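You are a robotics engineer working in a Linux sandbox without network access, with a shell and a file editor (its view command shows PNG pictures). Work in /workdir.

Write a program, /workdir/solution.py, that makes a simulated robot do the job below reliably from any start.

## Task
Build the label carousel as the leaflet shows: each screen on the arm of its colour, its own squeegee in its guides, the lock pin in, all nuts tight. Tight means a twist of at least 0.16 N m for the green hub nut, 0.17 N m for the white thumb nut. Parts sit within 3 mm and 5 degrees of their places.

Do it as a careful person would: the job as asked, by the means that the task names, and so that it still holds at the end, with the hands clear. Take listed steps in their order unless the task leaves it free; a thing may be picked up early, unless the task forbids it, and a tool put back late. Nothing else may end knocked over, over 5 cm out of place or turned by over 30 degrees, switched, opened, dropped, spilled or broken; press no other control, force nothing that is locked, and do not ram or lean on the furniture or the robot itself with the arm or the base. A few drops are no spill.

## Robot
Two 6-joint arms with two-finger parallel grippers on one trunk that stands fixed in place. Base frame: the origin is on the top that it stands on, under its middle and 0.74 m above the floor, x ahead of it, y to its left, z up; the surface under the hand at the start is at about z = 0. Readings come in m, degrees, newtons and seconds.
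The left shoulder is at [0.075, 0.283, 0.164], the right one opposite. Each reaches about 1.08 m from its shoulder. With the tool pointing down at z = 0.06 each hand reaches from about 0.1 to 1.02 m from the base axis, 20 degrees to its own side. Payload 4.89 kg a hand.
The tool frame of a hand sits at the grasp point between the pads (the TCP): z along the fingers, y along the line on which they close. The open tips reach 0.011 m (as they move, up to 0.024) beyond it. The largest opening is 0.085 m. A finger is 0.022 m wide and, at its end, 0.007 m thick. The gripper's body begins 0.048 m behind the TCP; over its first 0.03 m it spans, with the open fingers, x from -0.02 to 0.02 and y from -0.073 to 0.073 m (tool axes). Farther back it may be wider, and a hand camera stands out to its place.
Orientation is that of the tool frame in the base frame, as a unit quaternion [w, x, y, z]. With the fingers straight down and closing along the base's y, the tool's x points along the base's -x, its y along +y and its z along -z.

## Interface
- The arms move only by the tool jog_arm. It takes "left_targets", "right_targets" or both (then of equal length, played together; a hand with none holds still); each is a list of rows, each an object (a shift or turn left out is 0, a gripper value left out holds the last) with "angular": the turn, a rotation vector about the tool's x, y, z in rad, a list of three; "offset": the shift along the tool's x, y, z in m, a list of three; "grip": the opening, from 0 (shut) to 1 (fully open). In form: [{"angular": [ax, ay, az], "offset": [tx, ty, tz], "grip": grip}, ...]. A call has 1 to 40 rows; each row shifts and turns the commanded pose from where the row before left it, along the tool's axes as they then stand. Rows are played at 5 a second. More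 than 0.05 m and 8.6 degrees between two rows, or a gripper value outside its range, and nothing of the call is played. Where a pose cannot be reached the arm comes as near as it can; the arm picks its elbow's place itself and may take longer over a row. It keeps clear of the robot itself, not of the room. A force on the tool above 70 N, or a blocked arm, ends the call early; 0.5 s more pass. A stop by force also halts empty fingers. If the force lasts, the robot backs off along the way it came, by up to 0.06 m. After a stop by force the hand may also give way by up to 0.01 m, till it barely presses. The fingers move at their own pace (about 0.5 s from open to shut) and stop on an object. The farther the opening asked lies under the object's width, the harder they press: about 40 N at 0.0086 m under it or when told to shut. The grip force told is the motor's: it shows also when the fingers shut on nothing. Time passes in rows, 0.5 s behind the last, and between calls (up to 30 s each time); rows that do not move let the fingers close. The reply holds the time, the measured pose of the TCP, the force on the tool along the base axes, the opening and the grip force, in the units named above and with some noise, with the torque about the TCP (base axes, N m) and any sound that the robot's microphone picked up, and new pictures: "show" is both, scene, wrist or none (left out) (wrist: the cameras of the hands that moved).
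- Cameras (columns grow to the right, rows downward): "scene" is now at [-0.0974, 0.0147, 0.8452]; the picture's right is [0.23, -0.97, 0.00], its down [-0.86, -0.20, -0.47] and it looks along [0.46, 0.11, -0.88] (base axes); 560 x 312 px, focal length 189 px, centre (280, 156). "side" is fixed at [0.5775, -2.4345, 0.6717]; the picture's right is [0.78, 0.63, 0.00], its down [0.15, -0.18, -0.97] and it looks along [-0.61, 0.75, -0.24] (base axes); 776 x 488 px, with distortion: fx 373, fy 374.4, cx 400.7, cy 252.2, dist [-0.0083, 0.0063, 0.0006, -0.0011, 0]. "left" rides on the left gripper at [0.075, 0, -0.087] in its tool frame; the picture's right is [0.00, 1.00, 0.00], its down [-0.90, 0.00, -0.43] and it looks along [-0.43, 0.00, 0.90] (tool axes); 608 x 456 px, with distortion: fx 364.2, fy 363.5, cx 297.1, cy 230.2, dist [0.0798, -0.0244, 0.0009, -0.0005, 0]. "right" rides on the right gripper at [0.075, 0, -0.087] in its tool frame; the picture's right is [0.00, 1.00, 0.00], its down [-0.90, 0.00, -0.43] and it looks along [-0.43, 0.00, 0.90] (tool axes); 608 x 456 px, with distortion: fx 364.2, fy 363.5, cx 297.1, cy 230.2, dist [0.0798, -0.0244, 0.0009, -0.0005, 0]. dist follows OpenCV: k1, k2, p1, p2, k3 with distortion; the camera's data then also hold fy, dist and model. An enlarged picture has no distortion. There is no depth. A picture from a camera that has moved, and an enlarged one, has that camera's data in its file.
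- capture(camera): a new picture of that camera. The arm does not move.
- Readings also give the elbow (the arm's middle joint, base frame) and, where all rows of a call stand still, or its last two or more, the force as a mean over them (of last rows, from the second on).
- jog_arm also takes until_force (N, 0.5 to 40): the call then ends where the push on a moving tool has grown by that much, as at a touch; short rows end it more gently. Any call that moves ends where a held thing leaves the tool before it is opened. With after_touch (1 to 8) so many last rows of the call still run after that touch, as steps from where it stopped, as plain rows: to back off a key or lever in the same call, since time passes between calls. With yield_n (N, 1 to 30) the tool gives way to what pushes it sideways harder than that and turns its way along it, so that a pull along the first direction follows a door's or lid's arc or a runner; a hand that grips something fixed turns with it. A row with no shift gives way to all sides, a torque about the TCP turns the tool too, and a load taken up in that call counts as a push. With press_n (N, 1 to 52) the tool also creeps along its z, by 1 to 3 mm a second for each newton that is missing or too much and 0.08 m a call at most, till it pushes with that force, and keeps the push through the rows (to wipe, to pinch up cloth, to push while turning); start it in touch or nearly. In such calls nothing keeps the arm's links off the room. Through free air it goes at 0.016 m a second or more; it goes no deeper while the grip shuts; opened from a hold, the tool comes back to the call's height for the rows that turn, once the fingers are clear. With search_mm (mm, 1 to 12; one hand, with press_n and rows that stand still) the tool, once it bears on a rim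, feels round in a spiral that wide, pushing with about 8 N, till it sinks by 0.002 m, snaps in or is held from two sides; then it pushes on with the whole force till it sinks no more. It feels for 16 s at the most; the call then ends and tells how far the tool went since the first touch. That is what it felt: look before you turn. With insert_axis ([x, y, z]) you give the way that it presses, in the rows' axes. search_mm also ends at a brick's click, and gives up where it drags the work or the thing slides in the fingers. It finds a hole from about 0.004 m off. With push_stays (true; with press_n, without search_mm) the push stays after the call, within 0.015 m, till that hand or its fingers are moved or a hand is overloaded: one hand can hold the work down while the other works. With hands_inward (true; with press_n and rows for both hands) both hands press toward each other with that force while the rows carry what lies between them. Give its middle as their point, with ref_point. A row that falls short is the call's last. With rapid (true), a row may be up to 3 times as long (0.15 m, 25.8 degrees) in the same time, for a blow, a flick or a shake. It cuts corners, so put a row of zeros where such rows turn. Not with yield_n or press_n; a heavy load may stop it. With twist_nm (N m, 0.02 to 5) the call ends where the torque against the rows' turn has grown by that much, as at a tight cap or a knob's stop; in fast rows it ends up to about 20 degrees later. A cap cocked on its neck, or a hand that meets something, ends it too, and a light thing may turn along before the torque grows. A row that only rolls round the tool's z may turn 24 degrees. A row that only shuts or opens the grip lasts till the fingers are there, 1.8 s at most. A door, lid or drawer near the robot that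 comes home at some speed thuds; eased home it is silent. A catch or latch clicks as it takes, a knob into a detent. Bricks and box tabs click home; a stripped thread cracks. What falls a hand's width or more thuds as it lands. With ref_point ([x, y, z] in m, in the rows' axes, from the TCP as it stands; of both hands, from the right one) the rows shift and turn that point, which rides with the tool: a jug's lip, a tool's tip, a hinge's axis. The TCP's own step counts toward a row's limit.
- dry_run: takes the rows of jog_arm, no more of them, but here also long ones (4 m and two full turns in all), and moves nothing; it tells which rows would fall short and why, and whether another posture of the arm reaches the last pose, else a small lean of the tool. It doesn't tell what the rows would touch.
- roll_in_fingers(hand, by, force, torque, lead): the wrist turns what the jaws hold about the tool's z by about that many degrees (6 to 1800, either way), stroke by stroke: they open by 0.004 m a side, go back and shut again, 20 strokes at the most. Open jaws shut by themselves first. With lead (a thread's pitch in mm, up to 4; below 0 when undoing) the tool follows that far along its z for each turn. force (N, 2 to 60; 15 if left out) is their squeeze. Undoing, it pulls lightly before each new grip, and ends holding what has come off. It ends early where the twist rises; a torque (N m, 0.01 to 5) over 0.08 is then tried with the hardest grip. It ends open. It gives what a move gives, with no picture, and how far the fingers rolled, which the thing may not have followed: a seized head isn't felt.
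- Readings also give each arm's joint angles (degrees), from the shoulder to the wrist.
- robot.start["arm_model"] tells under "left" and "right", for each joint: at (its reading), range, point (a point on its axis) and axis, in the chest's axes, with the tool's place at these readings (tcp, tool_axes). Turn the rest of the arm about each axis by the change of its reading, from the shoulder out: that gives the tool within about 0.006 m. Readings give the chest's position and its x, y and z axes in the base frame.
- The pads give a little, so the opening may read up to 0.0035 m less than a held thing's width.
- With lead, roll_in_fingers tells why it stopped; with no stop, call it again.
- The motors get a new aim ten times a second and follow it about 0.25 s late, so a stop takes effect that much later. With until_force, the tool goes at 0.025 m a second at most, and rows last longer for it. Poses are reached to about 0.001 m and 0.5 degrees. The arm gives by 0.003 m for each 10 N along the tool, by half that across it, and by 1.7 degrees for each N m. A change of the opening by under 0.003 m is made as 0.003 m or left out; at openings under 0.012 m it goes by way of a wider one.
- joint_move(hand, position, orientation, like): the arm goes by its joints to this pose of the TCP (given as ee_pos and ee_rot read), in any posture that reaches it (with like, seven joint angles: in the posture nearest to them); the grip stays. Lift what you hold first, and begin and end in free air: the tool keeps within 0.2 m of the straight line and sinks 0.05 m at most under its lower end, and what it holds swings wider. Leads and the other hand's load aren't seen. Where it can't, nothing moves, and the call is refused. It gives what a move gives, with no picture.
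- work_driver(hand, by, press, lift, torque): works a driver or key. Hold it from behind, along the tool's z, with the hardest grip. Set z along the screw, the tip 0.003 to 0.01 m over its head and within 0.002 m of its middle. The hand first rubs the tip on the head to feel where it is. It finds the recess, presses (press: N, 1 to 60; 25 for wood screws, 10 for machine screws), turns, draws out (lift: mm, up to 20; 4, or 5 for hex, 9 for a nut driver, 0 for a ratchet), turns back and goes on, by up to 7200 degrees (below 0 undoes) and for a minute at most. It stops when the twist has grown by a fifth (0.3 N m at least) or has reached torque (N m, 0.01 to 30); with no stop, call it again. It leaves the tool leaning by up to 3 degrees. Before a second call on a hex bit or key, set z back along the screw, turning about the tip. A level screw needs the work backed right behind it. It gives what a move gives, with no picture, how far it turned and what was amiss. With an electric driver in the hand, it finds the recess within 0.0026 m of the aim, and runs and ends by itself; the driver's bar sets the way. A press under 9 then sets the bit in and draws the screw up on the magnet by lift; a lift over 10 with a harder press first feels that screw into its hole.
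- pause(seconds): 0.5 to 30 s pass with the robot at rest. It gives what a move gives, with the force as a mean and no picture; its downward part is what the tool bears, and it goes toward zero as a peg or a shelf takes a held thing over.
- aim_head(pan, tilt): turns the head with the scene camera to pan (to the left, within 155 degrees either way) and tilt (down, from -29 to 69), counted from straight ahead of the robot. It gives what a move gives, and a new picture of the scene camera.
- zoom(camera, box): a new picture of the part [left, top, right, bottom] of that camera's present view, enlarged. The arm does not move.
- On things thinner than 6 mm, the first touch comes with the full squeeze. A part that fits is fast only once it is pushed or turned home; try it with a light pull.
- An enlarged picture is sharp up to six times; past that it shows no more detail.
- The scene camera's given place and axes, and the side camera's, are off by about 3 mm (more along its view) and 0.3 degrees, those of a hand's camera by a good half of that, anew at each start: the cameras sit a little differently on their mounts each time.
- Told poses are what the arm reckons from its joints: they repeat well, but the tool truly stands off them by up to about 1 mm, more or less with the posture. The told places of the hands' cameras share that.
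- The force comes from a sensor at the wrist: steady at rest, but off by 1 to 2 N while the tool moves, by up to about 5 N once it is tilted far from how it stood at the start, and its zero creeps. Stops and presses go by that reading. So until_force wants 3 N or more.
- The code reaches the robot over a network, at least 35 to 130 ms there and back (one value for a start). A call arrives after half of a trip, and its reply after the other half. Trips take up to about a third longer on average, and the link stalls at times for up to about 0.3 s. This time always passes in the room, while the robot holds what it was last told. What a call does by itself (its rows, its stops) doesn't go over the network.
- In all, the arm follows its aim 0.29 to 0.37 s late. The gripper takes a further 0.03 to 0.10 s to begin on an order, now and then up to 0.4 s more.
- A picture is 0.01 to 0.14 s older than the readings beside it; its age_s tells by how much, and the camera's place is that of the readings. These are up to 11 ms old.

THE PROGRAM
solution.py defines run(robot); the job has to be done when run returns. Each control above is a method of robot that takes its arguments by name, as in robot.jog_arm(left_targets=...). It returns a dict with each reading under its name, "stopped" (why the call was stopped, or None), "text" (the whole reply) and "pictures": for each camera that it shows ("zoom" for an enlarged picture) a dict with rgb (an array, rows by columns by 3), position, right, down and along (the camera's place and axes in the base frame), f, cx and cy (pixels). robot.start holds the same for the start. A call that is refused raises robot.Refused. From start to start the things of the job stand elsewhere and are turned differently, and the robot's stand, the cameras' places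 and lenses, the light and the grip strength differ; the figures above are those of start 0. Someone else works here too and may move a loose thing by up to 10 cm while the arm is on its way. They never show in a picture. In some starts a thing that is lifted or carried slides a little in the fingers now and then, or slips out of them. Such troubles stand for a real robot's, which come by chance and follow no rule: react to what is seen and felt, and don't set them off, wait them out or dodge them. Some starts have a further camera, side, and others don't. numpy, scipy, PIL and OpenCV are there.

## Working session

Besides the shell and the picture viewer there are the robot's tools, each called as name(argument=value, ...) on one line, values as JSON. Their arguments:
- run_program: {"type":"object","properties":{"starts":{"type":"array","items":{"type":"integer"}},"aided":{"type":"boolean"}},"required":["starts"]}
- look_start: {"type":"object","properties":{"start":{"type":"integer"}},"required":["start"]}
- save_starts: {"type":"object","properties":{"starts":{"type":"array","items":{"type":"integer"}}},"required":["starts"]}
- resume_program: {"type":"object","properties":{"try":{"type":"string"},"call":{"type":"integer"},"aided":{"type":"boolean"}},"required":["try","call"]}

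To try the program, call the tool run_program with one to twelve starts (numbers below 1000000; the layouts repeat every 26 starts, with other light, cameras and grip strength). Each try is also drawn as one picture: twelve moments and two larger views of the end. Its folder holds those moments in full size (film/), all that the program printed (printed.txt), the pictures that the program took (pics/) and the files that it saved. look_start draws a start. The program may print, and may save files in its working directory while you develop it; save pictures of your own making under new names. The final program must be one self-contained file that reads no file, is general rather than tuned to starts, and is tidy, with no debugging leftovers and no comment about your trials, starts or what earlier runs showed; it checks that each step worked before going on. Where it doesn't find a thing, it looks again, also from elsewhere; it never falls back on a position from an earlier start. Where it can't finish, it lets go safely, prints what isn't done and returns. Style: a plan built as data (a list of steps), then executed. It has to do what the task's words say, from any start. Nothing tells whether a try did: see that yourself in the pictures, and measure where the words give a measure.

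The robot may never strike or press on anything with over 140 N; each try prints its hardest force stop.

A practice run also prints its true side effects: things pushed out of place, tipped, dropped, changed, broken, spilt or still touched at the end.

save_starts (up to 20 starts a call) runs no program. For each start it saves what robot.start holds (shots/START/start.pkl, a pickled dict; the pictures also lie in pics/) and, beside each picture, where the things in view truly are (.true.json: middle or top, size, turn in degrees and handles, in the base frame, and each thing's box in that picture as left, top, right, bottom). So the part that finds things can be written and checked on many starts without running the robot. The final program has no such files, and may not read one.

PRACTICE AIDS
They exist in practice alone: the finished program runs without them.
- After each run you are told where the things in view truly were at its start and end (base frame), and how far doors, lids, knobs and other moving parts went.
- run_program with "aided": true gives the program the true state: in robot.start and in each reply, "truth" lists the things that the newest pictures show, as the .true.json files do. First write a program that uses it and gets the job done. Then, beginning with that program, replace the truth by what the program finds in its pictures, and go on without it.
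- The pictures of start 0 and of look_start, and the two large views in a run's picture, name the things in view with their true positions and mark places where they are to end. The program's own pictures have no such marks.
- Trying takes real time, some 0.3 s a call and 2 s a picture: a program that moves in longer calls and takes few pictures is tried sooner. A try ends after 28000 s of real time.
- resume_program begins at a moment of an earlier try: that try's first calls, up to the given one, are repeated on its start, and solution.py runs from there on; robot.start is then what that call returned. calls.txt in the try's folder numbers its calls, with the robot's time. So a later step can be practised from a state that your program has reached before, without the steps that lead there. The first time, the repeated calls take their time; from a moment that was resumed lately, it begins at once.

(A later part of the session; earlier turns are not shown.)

View /tmp/m.png

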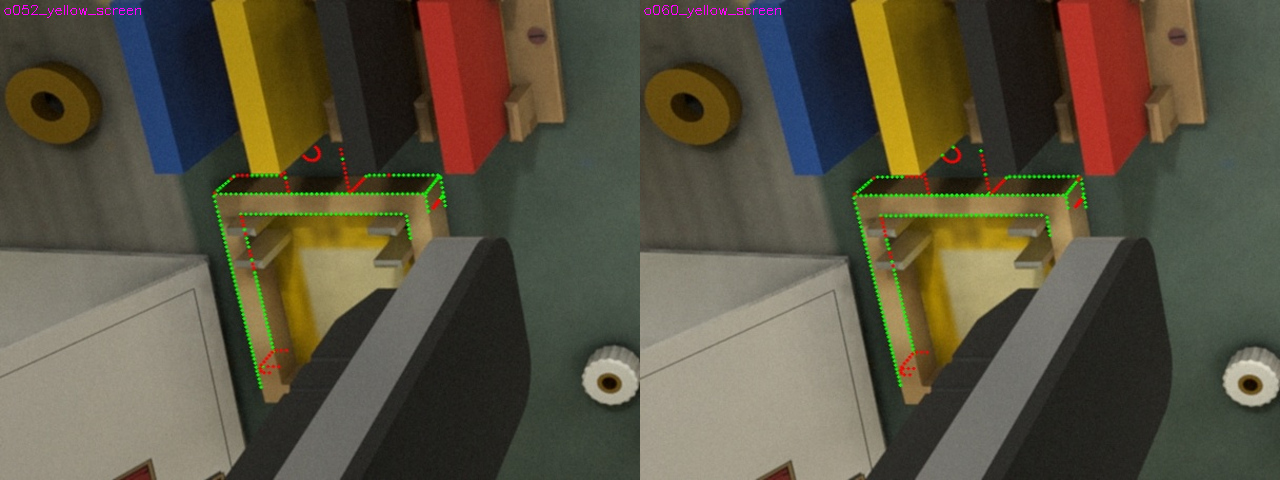

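```bash
cd /workdir && wc -l src/* dev/*.py && cat src/00_head* src/10_shapes*
```

```text
   101 src/00_head.py
   143 src/10_shapes.py
   123 src/15_kit.py
   267 src/20_arm.py
   164 src/30_vision.py
    91 src/35_find.py
   142 src/40_hands.py
   332 src/50_scene.py
   145 src/60_ways.py
   136 src/65_carry.py
   477 src/70_job.py
    42 src/90_plan.py
    53 dev/base.py
     4 dev/build.py
    72 dev/dims.py
     4 dev/ed.py
    10 dev/kin0.py
     4 dev/lib.py
    17 dev/lint.py
    92 dev/log.py
    24 dev/map.py
     7 dev/mont.py
    23 dev/nc.py
    11 dev/plan_lib.py
     3 dev/r1.py
     7 dev/r2.py
    18 dev/rect.py
     8 dev/replay.py
    13 dev/t1.py
    23 dev/t2.py
    21 dev/t3.py
    13 dev/t4.py
     6 dev/t5.py
    54 dev/t6.py
    22 dev/t7.py
    26 dev/t8.py
    18 dev/truth.py
    22 dev/x.py
    43 dev/x025.py
  2781 total
"""Build the label carousel from its kit with two arms and their hand cameras.

Parts are described as a few boxes and cylinders.  The same description serves to
find them in pictures, to measure them by their edges, and to plan moves round them.
The job itself is the list PLAN near the end of the file.
"""
import itertools
import re
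from collections import Counter, namedtuple
from copy import copy
from dataclasses import dataclass

import cv2
import numpy as np
from scipy import fft
from scipy.spatial.transform import Rotation

MM = 1e-3
DEG = np.pi / 180
UP = np.array([0.0, 0.0, 1.0])


class Trouble(Exception):
    """A step did not go as it should; it may be tried again."""


# ---------------------------------------------------------------- poses (4 x 4 matrices)

def shift(x=0.0, y=0.0, z=0.0):
    pose = np.eye(4)
    pose[:3, 3] = x, y, z
    return pose


def turn(axis, angle):
    """Rotation about the x, y or z axis."""
    i, j = {"x": (1, 2), "y": (2, 0), "z": (0, 1)}[axis]
    pose = np.eye(4)
    pose[i, i] = pose[j, j] = np.cos(angle)
    pose[j, i] = np.sin(angle)
    pose[i, j] = -pose[j, i]
    return pose


def flat(x, y, yaw=0.0, z=0.0):
    """Pose of something that stands level."""
    return shift(x, y, z) @ turn("z", yaw)


def twist(six):
    """Pose from a shift and a rotation vector."""
    pose = shift(*six[:3])
    pose[:3, :3] = Rotation.from_rotvec(six[3:]).as_matrix()
    return pose


def untwist(pose):
    return np.r_[pose[:3, 3], Rotation.from_matrix(pose[:3, :3]).as_rotvec()]


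def inverse(pose):
    back = np.eye(4)
    back[:3, :3] = pose[:3, :3].T
    back[:3, 3] = -pose[:3, :3].T @ pose[:3, 3]
    return back


def apply(pose, points):
    return np.asarray(points) @ pose[:3, :3].T + pose[:3, 3]


def yaw_of(pose):
    return np.arctan2(pose[1, 0], pose[0, 0])


def lean_of(pose):
    """Angle between a pose's z axis and the vertical, upward."""
    return np.arccos(np.clip(pose[2, 2], -1, 1))


def wrap(angle):
    return (angle + np.pi) % (2 * np.pi) - np.pi


def norm(vectors):
    return np.sqrt(np.einsum("...i,...i", vectors, vectors))


def unit(vectors):
    return vectors / np.maximum(norm(vectors), 1e-12)[..., None]


def raised(pose, height):
    return shift(z=height) @ pose


def apart(a, b):
    """Level distance between two poses."""
    return float(norm(a[:2, 3] - b[:2, 3]))


# ---------------------------------------------------------------- shapes

Solid = namedtuple("Solid", "round centre half colour trust")


def box(x0, x1, y0, y1, z0, z1, colour=None, trust=1.0):
    """A box, in mm.  One without height is a mark on a face; trust weighs its edges."""
    low, high = np.array([x0, y0, z0]) * MM, np.array([x1, y1, z1]) * MM
    return Solid(False, (low + high) / 2, np.abs(high - low) / 2, colour, trust)


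def disc(x, y, radius, z0, z1, colour=None, trust=1.0):
    """An upright cylinder, in mm.  One without height is a mark or the mouth of a hole."""
    centre = np.array([x, y, (z0 + z1) / 2]) * MM
    return Solid(True, centre, np.array([radius, radius, (z1 - z0) / 2]) * MM, colour, trust)


def quarter_turned(solid, quarters):
    """The solid after so many quarter turns about the z axis."""
    rotation = turn("z", quarters * np.pi / 2)[:3, :3].round()
    return solid._replace(centre=rotation @ solid.centre, half=np.abs(rotation @ solid.half))


def rim(solid, height, spacing):
    """Points, tangents and outward normals round a solid at one height."""
    if solid.round:
        count = max(20, int(2 * np.pi * solid.half[0] / spacing))
        angle = (np.arange(count) + 0.5) * 2 * np.pi / count
        out = np.c_[np.cos(angle), np.sin(angle), np.zeros(count)]
        points = out * solid.half[0]
    else:
        points, out = [], []
        for i, sign in itertools.product((0, 1), (-1, 1)):
            count = max(2, int(2 * solid.half[1 - i] / spacing))
            side = np.zeros((count, 3))
            side[:, 1 - i] = ((np.arange(count) + 0.5) / count * 2 - 1) * solid.half[1 - i]
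            side[:, i] = sign * solid.half[i]
            points.append(side)
            out.append(np.tile(np.eye(3)[i] * sign, (count, 1)))
        points, out = np.vstack(points), np.vstack(out)
    return points + [*solid.centre[:2], height], np.cross(UP, out), out


class Shape:
    """A rigid thing made of solids, in its own frame."""

    def __init__(self, solids, spacing=1.5 * MM):
        self.solids, self.spacing = solids, spacing
        self.bodies = [s for s in solids if s.half[2] > 0]
        self.centres = np.array([s.centre for s in self.bodies])
        self.halves = np.array([s.half for s in self.bodies])
        self.rounds = np.array([s.round for s in self.bodies])
        self.low = (self.centres - self.halves).min(0)
        self.high = (self.centres + self.halves).max(0)
        self.middle = (self.low + self.high) / 2
        self.radius = float(norm(self.high - self.middle))
        self.corners = np.array(list(itertools.product(*zip(self.low, self.high))))
        self.surround = self.corners + 8 * MM * np.sign(self.corners - self.middle)  # with some room to spare
        self.paint = {}  # for each colour, points on the top faces that show it
        for number, solid in enumerate(solids):
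            if solid.colour:
                earlier = self.paint.get(solid.colour, np.zeros((0, 3)))
                self.paint[solid.colour] = np.vstack([earlier, self._open_face(solid, solids[number + 1:])])

    @staticmethod
    def _open_face(solid, others):
        """Points on a solid's top that none of the others stands on."""
        grid = np.array(list(itertools.product(np.linspace(-0.9, 0.9, 11), np.linspace(-0.9, 0.9, 11), [1])))
        points = solid.centre + solid.half * (grid[norm(grid[:, :2]) < 0.92] if solid.round else grid)
        for other in others:
            if abs(other.centre[2] - other.half[2] - solid.centre[2] - solid.half[2]) < MM:
                gap = np.abs(points - other.centre)[:, :2] / (other.half[:2] + 0.4 * MM)
                points = points[(norm(gap) if other.round else gap.max(1)) > 1]
        return points

    def distances(self, points):
        """Signed distance of each body (first axis) from each point."""
        column = (-1,) + (1,) * (np.ndim(points) - 1)
        x, y, z = (np.abs(points[..., i] - self.centres[:, i].reshape(column)) for i in range(3))
        x[self.rounds] = np.sqrt(x[self.rounds] ** 2 + y[self.rounds] ** 2)
        y[self.rounds] = -1.0
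        x, y, z = (offset - half.reshape(column) for offset, half in zip((x, y, z), self.halves.T))
        outside = np.sqrt(np.maximum(x, 0) ** 2 + np.maximum(y, 0) ** 2 + np.maximum(z, 0) ** 2)
        return outside + np.minimum(np.maximum(np.maximum(x, y), z), 0)

    def distance(self, points):
        return self.distances(points).min(0)

    def hides(self, eye, points, slack=0.3 * MM):
        """Which points lie behind or inside a body, seen from the eye."""
        start = eye - self.centres
        way = (points - eye)[:, None, :] + 1e-12
        half = self.halves - slack
        a, b = (-half - start) / way, (half - start) / way
        near, far = np.minimum(a, b), np.maximum(a, b)
        speed = (way[..., :2] ** 2).sum(-1)
        closest = -(way[..., :2] * start[:, :2]).sum(-1) / speed
        inside = closest ** 2 - ((start[:, :2] ** 2).sum(-1) - half[:, 0] ** 2) / speed
        chord = np.where(inside > 0, np.sqrt(np.abs(inside)), -1.0)
        enter = np.where(self.rounds, closest - chord, near[..., :2].max(-1))
        leave = np.where(self.rounds, closest + chord, far[..., :2].min(-1))
        enter, leave = np.maximum(enter, near[..., 2]), np.minimum(leave, far[..., 2])
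        return ((enter < leave) & (enter < 1) & (leave > 0)).any(-1)

    def edges(self, eye):
        """Rows of point, tangent and trust for the edges seen from the eye."""
        rows = []
        for s in (s for s in self.solids if s.trust):
            bottom, top = s.centre[2] - s.half[2], s.centre[2] + s.half[2]
            lines = [(*rim(s, top, self.spacing), s.trust)]
            if top > bottom:
                lines.append((*rim(s, bottom, self.spacing), s.trust * 0.3))
                lines += [(*line, s.trust * 0.7) for line in self._uprights(s, eye, bottom, top)]
            for points, tangents, out, trust in lines:
                free = ~self._buried(s, points + 0.3 * MM * (out - UP))
                rows.append(np.c_[points, tangents, np.full(len(points), trust)][free])
        rows = np.vstack(rows)
        return rows[~self.hides(eye, rows[:, :3])]

    def _uprights(self, solid, eye, bottom, top):
        """The vertical edges of a box, or the outline of a cylinder's wall."""
        if solid.round:
            toward = eye[:2] - solid.centre[:2]
            if norm(toward) < 1.5 * solid.half[0]:
                return
            bearing, spread = np.arctan2(*toward[::-1]), np.arccos(solid.half[0] / norm(toward))
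            outs = [(np.cos(bearing + s), np.sin(bearing + s), 0) for s in (-spread, spread)]
        else:
            outs = [(x, y, 0) for x in (-1, 1) for y in (-1, 1)]
        count = max(2, int((top - bottom) / self.spacing))
        heights = bottom + (np.arange(count) + 0.5) / count * (top - bottom)
        for out in np.array(outs):
            foot = solid.centre * [1, 1, 0] + out * solid.half
            yield foot + heights[:, None] * UP, np.tile(UP, (count, 1)), out

    def _buried(self, solid, points):
        """Which points lie in another body of the solid's colour, so that no edge shows."""
        alike = np.array([b is not solid and b.colour == solid.colour for b in self.bodies])
        if solid.half[2] == 0 or not alike.any():
            return np.zeros(len(points), bool)
        return self.distances(points)[alike].min(0) < 0
```

```bash
cd /workdir && cat src/15_kit* src/20_arm*
```

```text
# ---------------------------------------------------------------- the kit

# A place for the pads: its point on the resting part, the lowest the tips may go and the width (in mm),
# the hand's heading and its leans from the vertical (in degrees), and how much it is disliked.
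Grip = namedtuple("Grip", "x y floor width heading leans cost", defaults=(0, (0, 12, 24, 36), 0.0))
SPARE = 1.0  # a grip that is disliked this much serves only to get a part out of an awkward place
# A way to lie on the bench: the part's pose over a level frame, the height at which it is searched for,
# how many turns look the same (0: all), where it can be gripped and, if the part cannot be mounted from
# there, the rest into which it is turned next.
Rest = namedtuple("Rest", "pose level symmetry grips then", defaults=(None,))
Kind = namedtuple("Kind", "shape symmetry rests")  # a part is laid out in its first rest; it may fall into the others


def spare(x, y, floor, width, heading=0):
    return Grip(x, y, floor, width, heading, (0, 15, 30, 43, 55), SPARE)


def upright(solids, level, symmetry, grips, spacing=1.5):
    return Kind(Shape(solids, spacing * MM), symmetry, [Rest(np.eye(4), level * MM, symmetry, grips)])


def tipped(angle, height):
    """The pose of a part that is turned about its y axis (degrees), with its origin at a height (mm)."""
    return shift(z=height * MM) @ turn("y", angle * DEG)


def toppling(kind, pose, level, symmetry, grips):
    """The kind with a further rest, from which it is turned into its last one."""
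    return kind._replace(rests=[*kind.rests, Rest(pose, level * MM, symmetry, grips, kind.rests[-1])])


def washer(radius, colour):
    solids = [disc(0, 0, radius, 0, 8, colour), disc(0, 0, 6.4, 8, 8)]
    grips = [Grip(0, 0, 1.5, 2 * radius, 0, (0, 12, 24)), spare(0, 0, 1.5, 2 * radius)]
    return upright(solids, 8, 0, grips, spacing=1)


def knurled_nut(radius, neck, insert, bore, colour):
    solids = [disc(0, 0, neck, 0, 5, colour, 0.3), disc(0, 0, radius - 0.3, 5, 14.1, colour, 0.3),
              disc(0, 0, insert, 15, 15, "brass", 2), disc(0, 0, bore, 15, 15, "dark", 2),
              disc(0, 0, insert, 0, 0, trust=2), disc(0, 0, bore, 0, 0, trust=2)]
    width = 2 * radius
    nut = upright(solids, 15, 0, [Grip(0, 0, 4.5, width), spare(0, 0, 2, width)], spacing=1)
    nut = toppling(nut, tipped(90, radius), radius + 4, 1, [spare(x, 0, radius - 10.5, width) for x in (10, 18)])
    return toppling(nut, tipped(180, 15), 13, 0, [spare(x, 0, 1.5, width) for x in (0, 18 - radius)])


def screen(colour):
    """A screen, with its origin where the spindle will be."""
    solids = [box(31, 78, -12, 12, 0, 16, colour), box(78, 87, -42, 42, 0, 16, "wood"),
              box(169, 178, -42, 42, 0, 16, "wood"), box(87, 169, -42, -33, 0, 16, "wood"),
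              box(87, 169, 33, 42, 0, 16, "wood"), box(86, 170, -34, 34, 0, 2, trust=0),
              disc(40, 0, 3.35, 16, 16, trust=2), disc(60, 0, 3.35, 16, 16, trust=2)]
    solids += [box(x - 1.5, x + 1.5, side * 22, side * 33, 16, 27, trust=0.3)
               for x in (153.2, 167.8) for side in (-1, 1)]
    grips = [Grip(x, 0, 3, 24, 0, cost=cost) for x, cost in ((63, 0), (55, 0.2), (46, 0.5))]
    grips += [spare(x, 0, 3, 24) for x in (42, 62)] + [spare(116, y, 5, 9) for y in (-37.5, 37.5)]
    grips += [spare(x, y, 5, 9, 90) for x, y in ((82.5, -28), (82.5, 28), (173.5, 0))]
    on_end = toppling(upright(solids, 16, 1, grips, spacing=2), tipped(90, 178), 100, 1, [spare(19, 0, 112, 24)])
    return toppling(on_end, tipped(185.5, 13), 27, 1, [spare(-x, 0, 4, 24) for x in (45, 63)])


def squeegee(colour):
    """A squeegee stands in its rack; one that has fallen lies on its face."""
    shape = Shape([box(-2, 2, -25, 25, 30, 44, colour, 0), box(-5, 5, -31.5, 31.5, 8, 54),
                   box(-2, 2, -31.5, 31.5, 0, 8, trust=0)])
    lying = Rest(shift(z=5 * MM) @ turn("y", np.pi / 2), 10 * MM, 1,
                 [Grip(40, 0, 1.5, 63, 0, (45, 54)), spare(32, 0, 1.5, 63)])
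    standing = Rest(np.eye(4), 54 * MM, 2, [Grip(0, 0, 33, 63), Grip(0, 0, 38, 10, 90, cost=0.9)])
    return Kind(shape, 2, [standing, lying])


COLOURS = ("yellow", "red", "blue", "black")  # the rotor's arms, a quarter turn apart
LOCK = 25.5  # x and y of the lock pin's hole, in the rotor and in the base

BASE = upright(
    [box(-50, 172, -50, 50, 0, 9, "slate", 0.4), box(98, 158, -13, 13, 9, 45.5, "slate", 0.4),
     disc(0, 0, 15, 9, 46, "slate"), disc(0, 0, 6, 46, 79.5), disc(0, 0, 4, 79.5, 93, trust=0.5),
     disc(0, 0, 3, 94.5, 94.5), disc(LOCK, LOCK, 7, 9, 53, "slate"), disc(LOCK, LOCK, 3.4, 53, 53, trust=2),
     disc(108, 0, 3, 45.5, 53), disc(148, 0, 3, 45.5, 53)],
    9, 1, [Grip(110, 0, 20, 26, 0)], spacing=2)
ROTOR = upright(
    [disc(0, 0, 48, 0, 8, "metal", 0.4), disc(0, 0, 12, 8, 20, "metal"), disc(0, 0, 6.25, 20, 20, trust=2),
     disc(LOCK, LOCK, 3.45, 8, 8, "dark", 2)]
    + [quarter_turned(solid, k) for k, colour in enumerate(COLOURS) for solid in (
        box(30, 77, -15, 15, 0, 8, "metal"), box(15, 30, -9, 9, 8, 8, colour), box(66, 75, -13, 13, 8, 8, colour),
        disc(40, 0, 3, 8, 24, trust=0.4), disc(60, 0, 3, 8, 33, trust=0.4))],
    8, 1, [Grip(0, 0, 9.5, 23, 22.5 + 45 * k, (0, 12, 24)) for k in range(4)], spacing=2)
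PLATEN = upright([box(-40, 40, -28, 28, 0, 12, "white"), disc(-20, 0, 3.5, 12, 12, trust=2),
                  disc(20, 0, 3.5, 12, 12, trust=2)],
                 12, 2, [Grip(0, 0, 2, 56), spare(0, 0, 2, 80, 90), *(spare(x, 0, 2, 56) for x in (-26, 0, 26))])
PIN = Kind(
    Shape([disc(0, 0, 5, 4, 9, "orange", 0), disc(0, 0, 7, 0, 16, trust=0.5), disc(0, 0, 7, 0, 0, trust=1.5),
           disc(0, 0, 6, 16, 17, trust=0.5), disc(0, 0, 3, -17, 0, trust=0.6), disc(0, 0, 1.9, -19, -17, trust=0),
           disc(0, 0, 1.9, -19, -19)], MM),
    0, [Rest(shift(z=7 * MM) @ turn("y", -np.pi / 2), 7 * MM, 1,
             [Grip(-12, 0, 1.5, 14, 0, (0, 24, 45, 54)), *(spare(x, 0, 1.5, 14) for x in (-19, -9, 1)),
              *(spare(1, y, 1.5, 36, 90) for y in (-6, 0, 6))])])
PIN = toppling(PIN, tipped(-180, 17), 17, 0, [spare(x, 0, 1.5, 14) for x in (0, -10.5)])
KINDS = {"base": BASE, "rotor": ROTOR, "platen": PLATEN, "lock pin": PIN,
         "bearing ring": washer(16, "brass"), "collar": washer(13, "white"),
         "hub nut": knurled_nut(17, 9, 6.4, 4.25, "green"), "thumb nut": knurled_nut(12, 8, 5.4, 3.25, "white"),
         **{f"{colour} screen": screen(colour) for colour in COLOURS},
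         **{f"{colour} squeegee": squeegee(colour) for colour in COLOURS}}

# The work place, in the frame of the squeegee rack, which is screwed to the bench.
SLOTS = (-51, -17, 17, 51)
RACK = upright([box(x - 5, x + 5, -31.5, 31.5, 28, 60, colour)
                for x, colour in zip(SLOTS, ("red", "black", "yellow", "blue"))], 60, 1, [])
BENCH = (-557 * MM, 290 * MM), (-200 * MM, 600 * MM)  # x and y range in which parts can lie
MAT = (-430 * MM, 90 * MM), (-60 * MM, 540 * MM)  # and in which they may be laid down
TABLE = Shape([box(-1500, 1500, -1500, 1500, -100, 0)])
CLUTTER = Shape([box(-1500, 1500, -1500, 1500, -100, 40)])  # loose parts anywhere stay below this
WALLS = Shape([box(-1500, 500, 617, 900, -100, 1500), box(303, 600, -1500, 900, -100, 1500),
               box(-305, -205, 596, 620, 400, 505)])  # left wall, front wall, light switch
FIXTURES = [Shape([solid]) for solid in (
    box(-72, 72, -36, 36, 0, 28),  # the rack
    box(-126, -74, 374, 398, 0, 18),  # the pin's stand
    box(-161, -7, -198, -55, 0, 30),  # the neighbouring kit: tubes, starters, feet, box
    box(-220, -166, -600, -192, 0, 60), box(-274, -250, -600, -178, 0, 28), box(-145, 45, -750, -218, 0, 60))]
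LEAFLET = Shape([box(152 * k / 10, 192, -210, 210, 0, 26.5 * (k + 1)) for k in range(10)])
LEAFLET_STAND, OTHER_LEAFLET = flat(94 * MM, 279 * MM), flat(94 * MM, -376 * MM)  # this kit's one stands loose
PAGE, PAGE_SLOPE = Shape([box(0, 300, -210, 210, -1, 0)], 4 * MM), turn("y", -60 * DEG)
# ---------------------------------------------------------------- the arms' geometry

UPPER_ARM, FOREARM, SHOULDER_SIDE, WRIST_SIDE, WRIST_OUT, TOOL = 0.425, 0.392, 0.138, 0.134, 0.1, 0.242
FULL_OPENING = 0.085
# An arm is a row of capsules: three for the shoulder and upper arm, two for the elbow, three for the forearm and
# three for the wrist.  Each has a radius, and is covered by so many balls.  The hand comes after them.
LINK_RADII = np.array([72, 83, 50, 91, 65, 65, 42, 64, 42, 42, 42]) * MM
LINK_BALLS = [(link, t) for link, count in enumerate((4, 3, 12, 2, 3, 3, 11, 3, 6, 6, 7))
              for t in np.linspace(0, 1, count)]
ELBOW, FOREARMS, WRIST, HAND = 3, 5, 8, 11
FEET, FOOT_RADIUS = np.array([[0.06, -0.42], [0.06, 0.42]]), 0.103
ROBOT_FRAME = [
    *(Shape([disc(x, y, 76, 0, 246), disc(x, y, 95, 23, 87), disc(x, y, FOOT_RADIUS / MM, 33, 74)])
      for x, y in FEET / MM),
    Shape([disc(0, 0, 52, 0, 90), box(-120, 76, -29, 29, 78, 108)]),  # the trunk
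    Shape([disc(-13 * k, 0, 28, 108 + 55 * k, 165 + 55 * k) for k in range(12)]  # the slanting mast with the head
          + [box(-190, -50, -70, 70, 770, 920)])]
PARKING = {"left": np.array([80, -3, 24, 21, 90, 0]) * DEG, "right": np.array([-20, -5, 80, 75, 90, -20]) * DEG}
POINTING_DOWN = turn("y", np.pi)
CAMERA = shift(0.075, 0, -0.087) @ turn("y", -25.5 * DEG) @ turn("z", np.pi / 2)  # in the tool's frame


def tip_reach(opening):
    """How far the finger tips reach beyond the TCP; they swing forward as they shut."""
    return np.sqrt(0.0575 ** 2 - (opening / 2 - 0.0055) ** 2) - 0.0333


def finger_shape(opening):
    """The fingers as they block the hand camera's view, in the tool's frame."""
    w, tip = opening / 2 / MM, tip_reach(opening) / MM
    return Shape([box(-x, x, side * (w + y0), side * (w + y1), tip - z0, tip - z1) for side in (-1, 1)
                  for x, y0, y1, z0, z1 in ((12.2, -1.2, 8.5, 39, -1.2), (9, 7, 15, 45, 5), (16, -1, 35, 60, 38))])


def hand_balls(opening):
    """Rows of centre, radius and wanted clearance that cover the hand, in the tool's frame."""
    opening = min(opening, FULL_OPENING)
    w, tip = opening / 2 / MM, tip_reach(opening) / MM
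    half = [(x, w + 3.5, tip - z, 3.7, 0.6) for x in (-7.5, -2.5, 2.5, 7.5) for z in (4, 9, 15, 21, 27, 33)]
    half += [(x, w + y, tip, 0, 0.6) for x in (-11, 0, 11) for y in (0, 7)]
    half += [(x, w + 10, tip - z, 3.8, 1) for x in (-4, 4) for z in range(10, 41, 6)]
    half += [(x, w + y, tip - 49, 9, 3) for x in (-6, 6) for y in (7, 16, 25)]
    half += [(x, w + 25 + t * (36 - w), tip - 49 - t * (tip + 30), 13, 4) for x in (-7, 7) for t in (0.3, 0.65, 1)]
    half += [(0, 20, -68, 22, 4), (0, 30, -88, 22, 4), (-43, 8, -91, 17, 4), (-43, 8, -110, 17, 4)]
    rows = half + [(x, -y, z, r, c) for x, y, z, r, c in half]
    rows += [(0, 0, -118, 42, 4), (0, 0, -145, 40, 4), (52, 0, -115, 10, 4), (82, 0, -99, 24, 4)]
    return np.array(rows) * MM


def load_balls(shape, pose):
    """The same for a thing that is held at the given pose in the tool's frame."""
    points = [rim(s, s.centre[2] + sign * s.half[2], 15 * MM)[0][::2 if s.round else 1]
              for s in shape.bodies if s.half.max() > 5 * MM for sign in (-1, 1)]
    points = apply(pose, np.vstack(points))
    points = points[::len(points) // 120 + 1]
    return np.c_[points, np.tile([0, -0.5 * MM], (len(points), 1))]


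def segment_distances(points, ends):
    """Distances (poses, segments, points) from points (poses, points, 3) to segments (poses, segments, 2, 3)."""
    start, way = ends[:, :, 0], ends[:, :, 1] - ends[:, :, 0]
    columns, length = points.transpose(0, 2, 1), norm(way)[..., None]
    along = (way @ columns - (way * start).sum(-1)[..., None]) / length
    squared = norm(points)[:, None] ** 2 - 2 * start @ columns + norm(start)[..., None] ** 2
    return np.sqrt(np.abs(squared - along ** 2 + (along - np.clip(along, 0, length)) ** 2))


class Chain:
    """Kinematics of one arm, elbow up and wrist outward.  The right arm mirrors the left."""

    def __init__(self, model, chest):
        foot = np.add(model["point"][0], chest)
        self.mirror = np.array([1.0, np.sign(foot[1]), 1.0])
        self.foot = foot * self.mirror
        self.low, self.high = np.delete(model["range"], 2, axis=0).T * DEG + [[4 * DEG], [-4 * DEG]]
        self.low[[2, 4]] = 14 * DEG, 20 * DEG  # keep away from the stretched elbow and wrist
        self.high[4] = 160 * DEG
        self.refused = []  # postures that the robot has said it cannot take

    @staticmethod
    def _plane(heading):
        c, s, zero = np.cos(heading), np.sin(heading), np.zeros_like(heading)
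        return np.stack([c, s, zero], -1), np.stack([-s, c, zero], -1)

    def forward(self, joints):
        """The capsules' end points (n, 11, 2, 3) and the tool's poses (n, 4, 4)."""
        q = np.atleast_2d(joints).T[..., None]
        out, side = self._plane(-q[0, :, 0])
        upper, fore, pitch = (np.sin(a) * out + np.cos(a) * UP for a in (q[1], q[1] + q[2], q[1] + q[2] - q[3]))
        ahead = np.cross(side, pitch)
        shoulder = self.foot - SHOULDER_SIDE * side
        elbow = shoulder + UPPER_ARM * upper
        bend = elbow + 0.131 * side
        wrist = bend + FOREARM * fore
        knuckle = wrist - 0.127 * side
        centre = knuckle + WRIST_OUT * ahead
        z = -np.sin(q[4]) * pitch - np.cos(q[4]) * side
        x = -np.cos(q[5]) * ahead + np.sin(q[5]) * np.cross(z, ahead)
        links = np.stack([self.foot - 0.04 * side, shoulder, shoulder - 0.005 * upper, shoulder + 0.045 * upper,
                          shoulder + 0.08 * upper, elbow - 0.08 * upper,
                          elbow - 0.034 * upper - 0.012 * side, elbow - 0.032 * upper - 0.012 * side,
                          elbow, bend - 0.008 * side, bend - 0.008 * side, bend - 0.008 * side + 0.065 * fore,
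                          bend + 0.08 * fore, wrist - 0.08 * fore, wrist - 0.065 * fore, wrist, wrist, knuckle,
                          knuckle - 0.02 * ahead, centre, centre - 0.02 * z, centre + 0.09 * z], 1)
        tools = np.tile(np.eye(4), (len(z), 1, 1))
        x, z = x * self.mirror, z * self.mirror
        tools[:, :3] = np.stack([x, np.cross(z, x), z, centre * self.mirror + TOOL * z], -1)
        return (links * self.mirror).reshape(len(z), -1, 2, 3), tools

    def solve(self, tools):
        """Joint angles (n, 6) for tool poses; not a number where there are none."""
        tools = np.reshape(tools, (-1, 4, 4))
        x, z = tools[:, :3, 0] * self.mirror, tools[:, :3, 2] * self.mirror
        centre = tools[:, :3, 3] * self.mirror - TOOL * z - self.foot
        with np.errstate(invalid="ignore"):
            heading = np.arctan2(centre[:, 1], centre[:, 0]) + np.arcsin(WRIST_SIDE / norm(centre[:, :2]))
            out, side = self._plane(heading)
            pitch = np.arctan2(-(z * out).sum(1), -z[:, 2])
            ahead = np.cos(pitch)[:, None] * out - np.sin(pitch)[:, None] * UP
            wrist = centre - WRIST_OUT * ahead
            r, h = (wrist * out).sum(1), wrist[:, 2]
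            elbow = np.arccos((r * r + h * h - UPPER_ARM ** 2 - FOREARM ** 2) / (2 * UPPER_ARM * FOREARM))
            lift = np.arctan2(r, h) - np.arctan2(FOREARM * np.sin(elbow), UPPER_ARM + FOREARM * np.cos(elbow))
            swing = np.arccos(-(z * side).sum(1))
        roll = np.arctan2((np.cross(ahead, x) * z).sum(1), -(ahead * x).sum(1))
        return np.c_[-wrap(heading), lift, elbow, lift + elbow - pitch, swing, roll]

    def margin(self, joints):
        """By what angle postures lie within the joints' ranges, with the wrist well ahead of the foot."""
        q = np.atleast_2d(joints)
        ahead = (UPPER_ARM * np.sin(q[:, 1]) + FOREARM * np.sin(q[:, 1] + q[:, 2])
                 + WRIST_OUT * np.cos(q[:, 1] + q[:, 2] - q[:, 3]))
        refused = [np.abs((q - posture) * [1, 1, 1, 0.6, 0.6, 0.2]).max(1) - 5 * DEG for posture in self.refused]
        return np.column_stack([q - self.low, self.high - q, (ahead - 0.06) / UPPER_ARM, *refused]).min(1)


# ---------------------------------------------------------------- clearance and paths

PLENTY = 0.04  # clearance beyond which nothing is measured
LINK_CLEARANCE = 8 * MM


class Space:
    """Where one arm can go, with a given hand, among (shape, pose) obstacles and the other arm."""

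    def __init__(self, chain, hand, obstacles, other_arm):
        self.chain, self.hand, self.other_arm = chain, hand, other_arm
        self.obstacles = [(shape, inverse(pose), apply(pose, shape.corners)) for shape, pose in obstacles]
        self.link, self.along = (np.array(column) for column in zip(*LINK_BALLS))
        self.radii = np.r_[LINK_RADII[self.link] + LINK_CLEARANCE, hand[:, 3] + hand[:, 4]]
        # The shoulder swings low over the bench, and cannot get past a tall thing there.
        self.swings = np.linspace(PARKING["left"][0], -np.pi, 66)
        shoulders = chain.forward(np.c_[self.swings, np.zeros((66, 5))])[0][:, 1, 0]
        gaps = [shape.distance(apply(back, shoulders)) for shape, back, corners in self.obstacles
                if 0.065 < corners[:, 2].max() < 0.15 and shape not in (*ROBOT_FRAME, CLUTTER)]
        gaps = np.min([*gaps, np.ones(66)], axis=0) - LINK_RADII[1] - LINK_CLEARANCE / 2
        self.passage = np.minimum.accumulate(gaps)

    def clearance(self, joints, berth=0.0):
        """Clearance to spare in each posture; the hand keeps a further berth from everything."""
        joints = np.atleast_2d(joints)
        passage = np.interp(-joints[:, 0], -self.swings, self.passage)
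        spare = np.nan_to_num(np.minimum(self.chain.margin(joints) * UPPER_ARM, passage), nan=-1.0)
        allowed = np.flatnonzero(spare > -PLENTY)
        for first in range(0, len(allowed), 100):
            batch = allowed[first:first + 100]
            spare[batch] = np.minimum(spare[batch], self._clearance(joints[batch], berth))
        return spare

    def _clearance(self, joints, berth):
        links, tools = self.chain.forward(joints)
        t = self.along[:, None]
        points = np.concatenate([links[:, self.link, 0] * (1 - t) + links[:, self.link, 1] * t,
                                 self.hand[:, :3] @ tools[:, :3, :3].transpose(0, 2, 1) + tools[:, None, :3, 3]], 1)
        link = np.r_[self.link, np.full(len(self.hand), HAND)]
        radii = self.radii + berth * (link == HAND)
        spare = np.full(points.shape[:2], PLENTY)
        centres = np.ascontiguousarray(np.moveaxis(points, 2, 0))
        low, high = centres - radii - PLENTY, centres + radii + PLENTY
        for shape, back, corners in self.obstacles:
            near = (link >= ELBOW) | (shape not in (*ROBOT_FRAME, CLUTTER))
            for axis in range(3):
                near = near & (low[axis] < corners[:, axis].max()) & (high[axis] > corners[:, axis].min())
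            if near.any():
                gaps = shape.distance(apply(back, points[near])) - np.broadcast_to(radii, near.shape)[near]
                spare[near] = np.minimum(spare[near], gaps)
        ends, thickness = self.other_arm
        for first, others, sizes in ((0, ends[None], thickness + 15 * MM),
                                     (WRIST + 1, links[:, :FOREARMS], LINK_RADII[:FOREARMS]),
                                     (HAND, links[:, FOREARMS:WRIST], LINK_RADII[FOREARMS:WRIST] - 4 * MM)):
            chosen = link >= first
            gaps = (segment_distances(points[:, chosen], others) - sizes[:, None]).min(1) - self.radii[chosen]
            spare[:, chosen] = np.minimum(spare[:, chosen], gaps - 6 * MM * (link[chosen] == HAND))
        return spare.min(1)

    def clear_lines(self, starts, ends, count, least=0.0):
        """Which straight moves of the tool keep more than the least clearance at so many points."""
        starts, ends = np.broadcast_arrays(np.reshape(starts, (-1, 4, 4)), np.reshape(ends, (-1, 4, 4)))
        first = self.chain.solve(starts)
        clear = self.clearance(first) > least
        for t in np.linspace(1, 0, count, endpoint=False):
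            if clear.any():
                joints = self.chain.solve(starts[clear] * (1 - t) + ends[clear] * t)
                clear[clear] = (np.abs(joints - first[clear]).max(1) < 70 * DEG) & (self.clearance(joints) > least)
        return clear


class Roadmap:
    """Ways through a space on which the hand keeps a berth, and the clearance stays over the least."""

    def __init__(self, space, berth, least=0.0):
        self.space, self.berth, self.least = space, berth, least

    def passable(self, a, b):
        """Whether the joints can go straight from a to b."""
        count = int(np.abs((b - a) * [1, 1, 1, 0.6, 0.6, 0.3]).max() / (0.35 * DEG + 2 * self.berth)) + 2
        between = np.linspace(a, b, count)
        return all((self.space.clearance(part, self.berth) > self.least).all() for part in (between[2::5], between))

    def path(self, start, goal):
        """Postures that lead from start to goal by straight moves of the joints, or None."""
        if self.passable(start, goal):
            return [start, goal]
        random = np.random.default_rng(0)
        trees = [[(start, None)], [(goal, None)]]
        low = np.maximum(np.minimum(start, goal) - 50 * DEG, self.space.chain.low)
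        high = np.minimum(np.maximum(start, goal) + 50 * DEG, self.space.chain.high)
        for attempt in range(400):
            here, there = trees[attempt % 2], trees[1 - attempt % 2]
            aim = random.uniform(low, high)
            if not self._grow(here, aim, 1):
                continue
            if self._grow(there, here[-1][0], 20) and np.allclose(there[-1][0], here[-1][0]):
                return self._shorten(self._branch(trees[0])[::-1] + self._branch(trees[1])[1:])
        return None

    def _grow(self, tree, aim, strides):
        """Extend a search tree from its nearest node toward aim; tell whether it grew."""
        node, size = int(np.argmin([norm(q - aim) for q, _ in tree])), len(tree)
        for _ in range(strides):
            q = tree[node][0]
            further = q + (aim - q) * min(1.0, 30 * DEG / max(norm(aim - q), 1e-9))
            if not self.passable(q, further):
                break
            tree.append((further, node))
            node = len(tree) - 1
            if np.allclose(further, aim):
                break
        return len(tree) > size

    @staticmethod
    def _branch(tree):
        postures, node = [], len(tree) - 1
        while node is not None:
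            posture, node = tree[node]
            postures.append(posture)
        return postures

    def _shorten(self, postures):
        kept, i = [postures[0]], 0
        while i < len(postures) - 1:
            i = next(j for j in range(len(postures) - 1, i, -1)
                     if j == i + 1 or self.passable(postures[i], postures[j]))
            kept.append(postures[i])
        return kept
```

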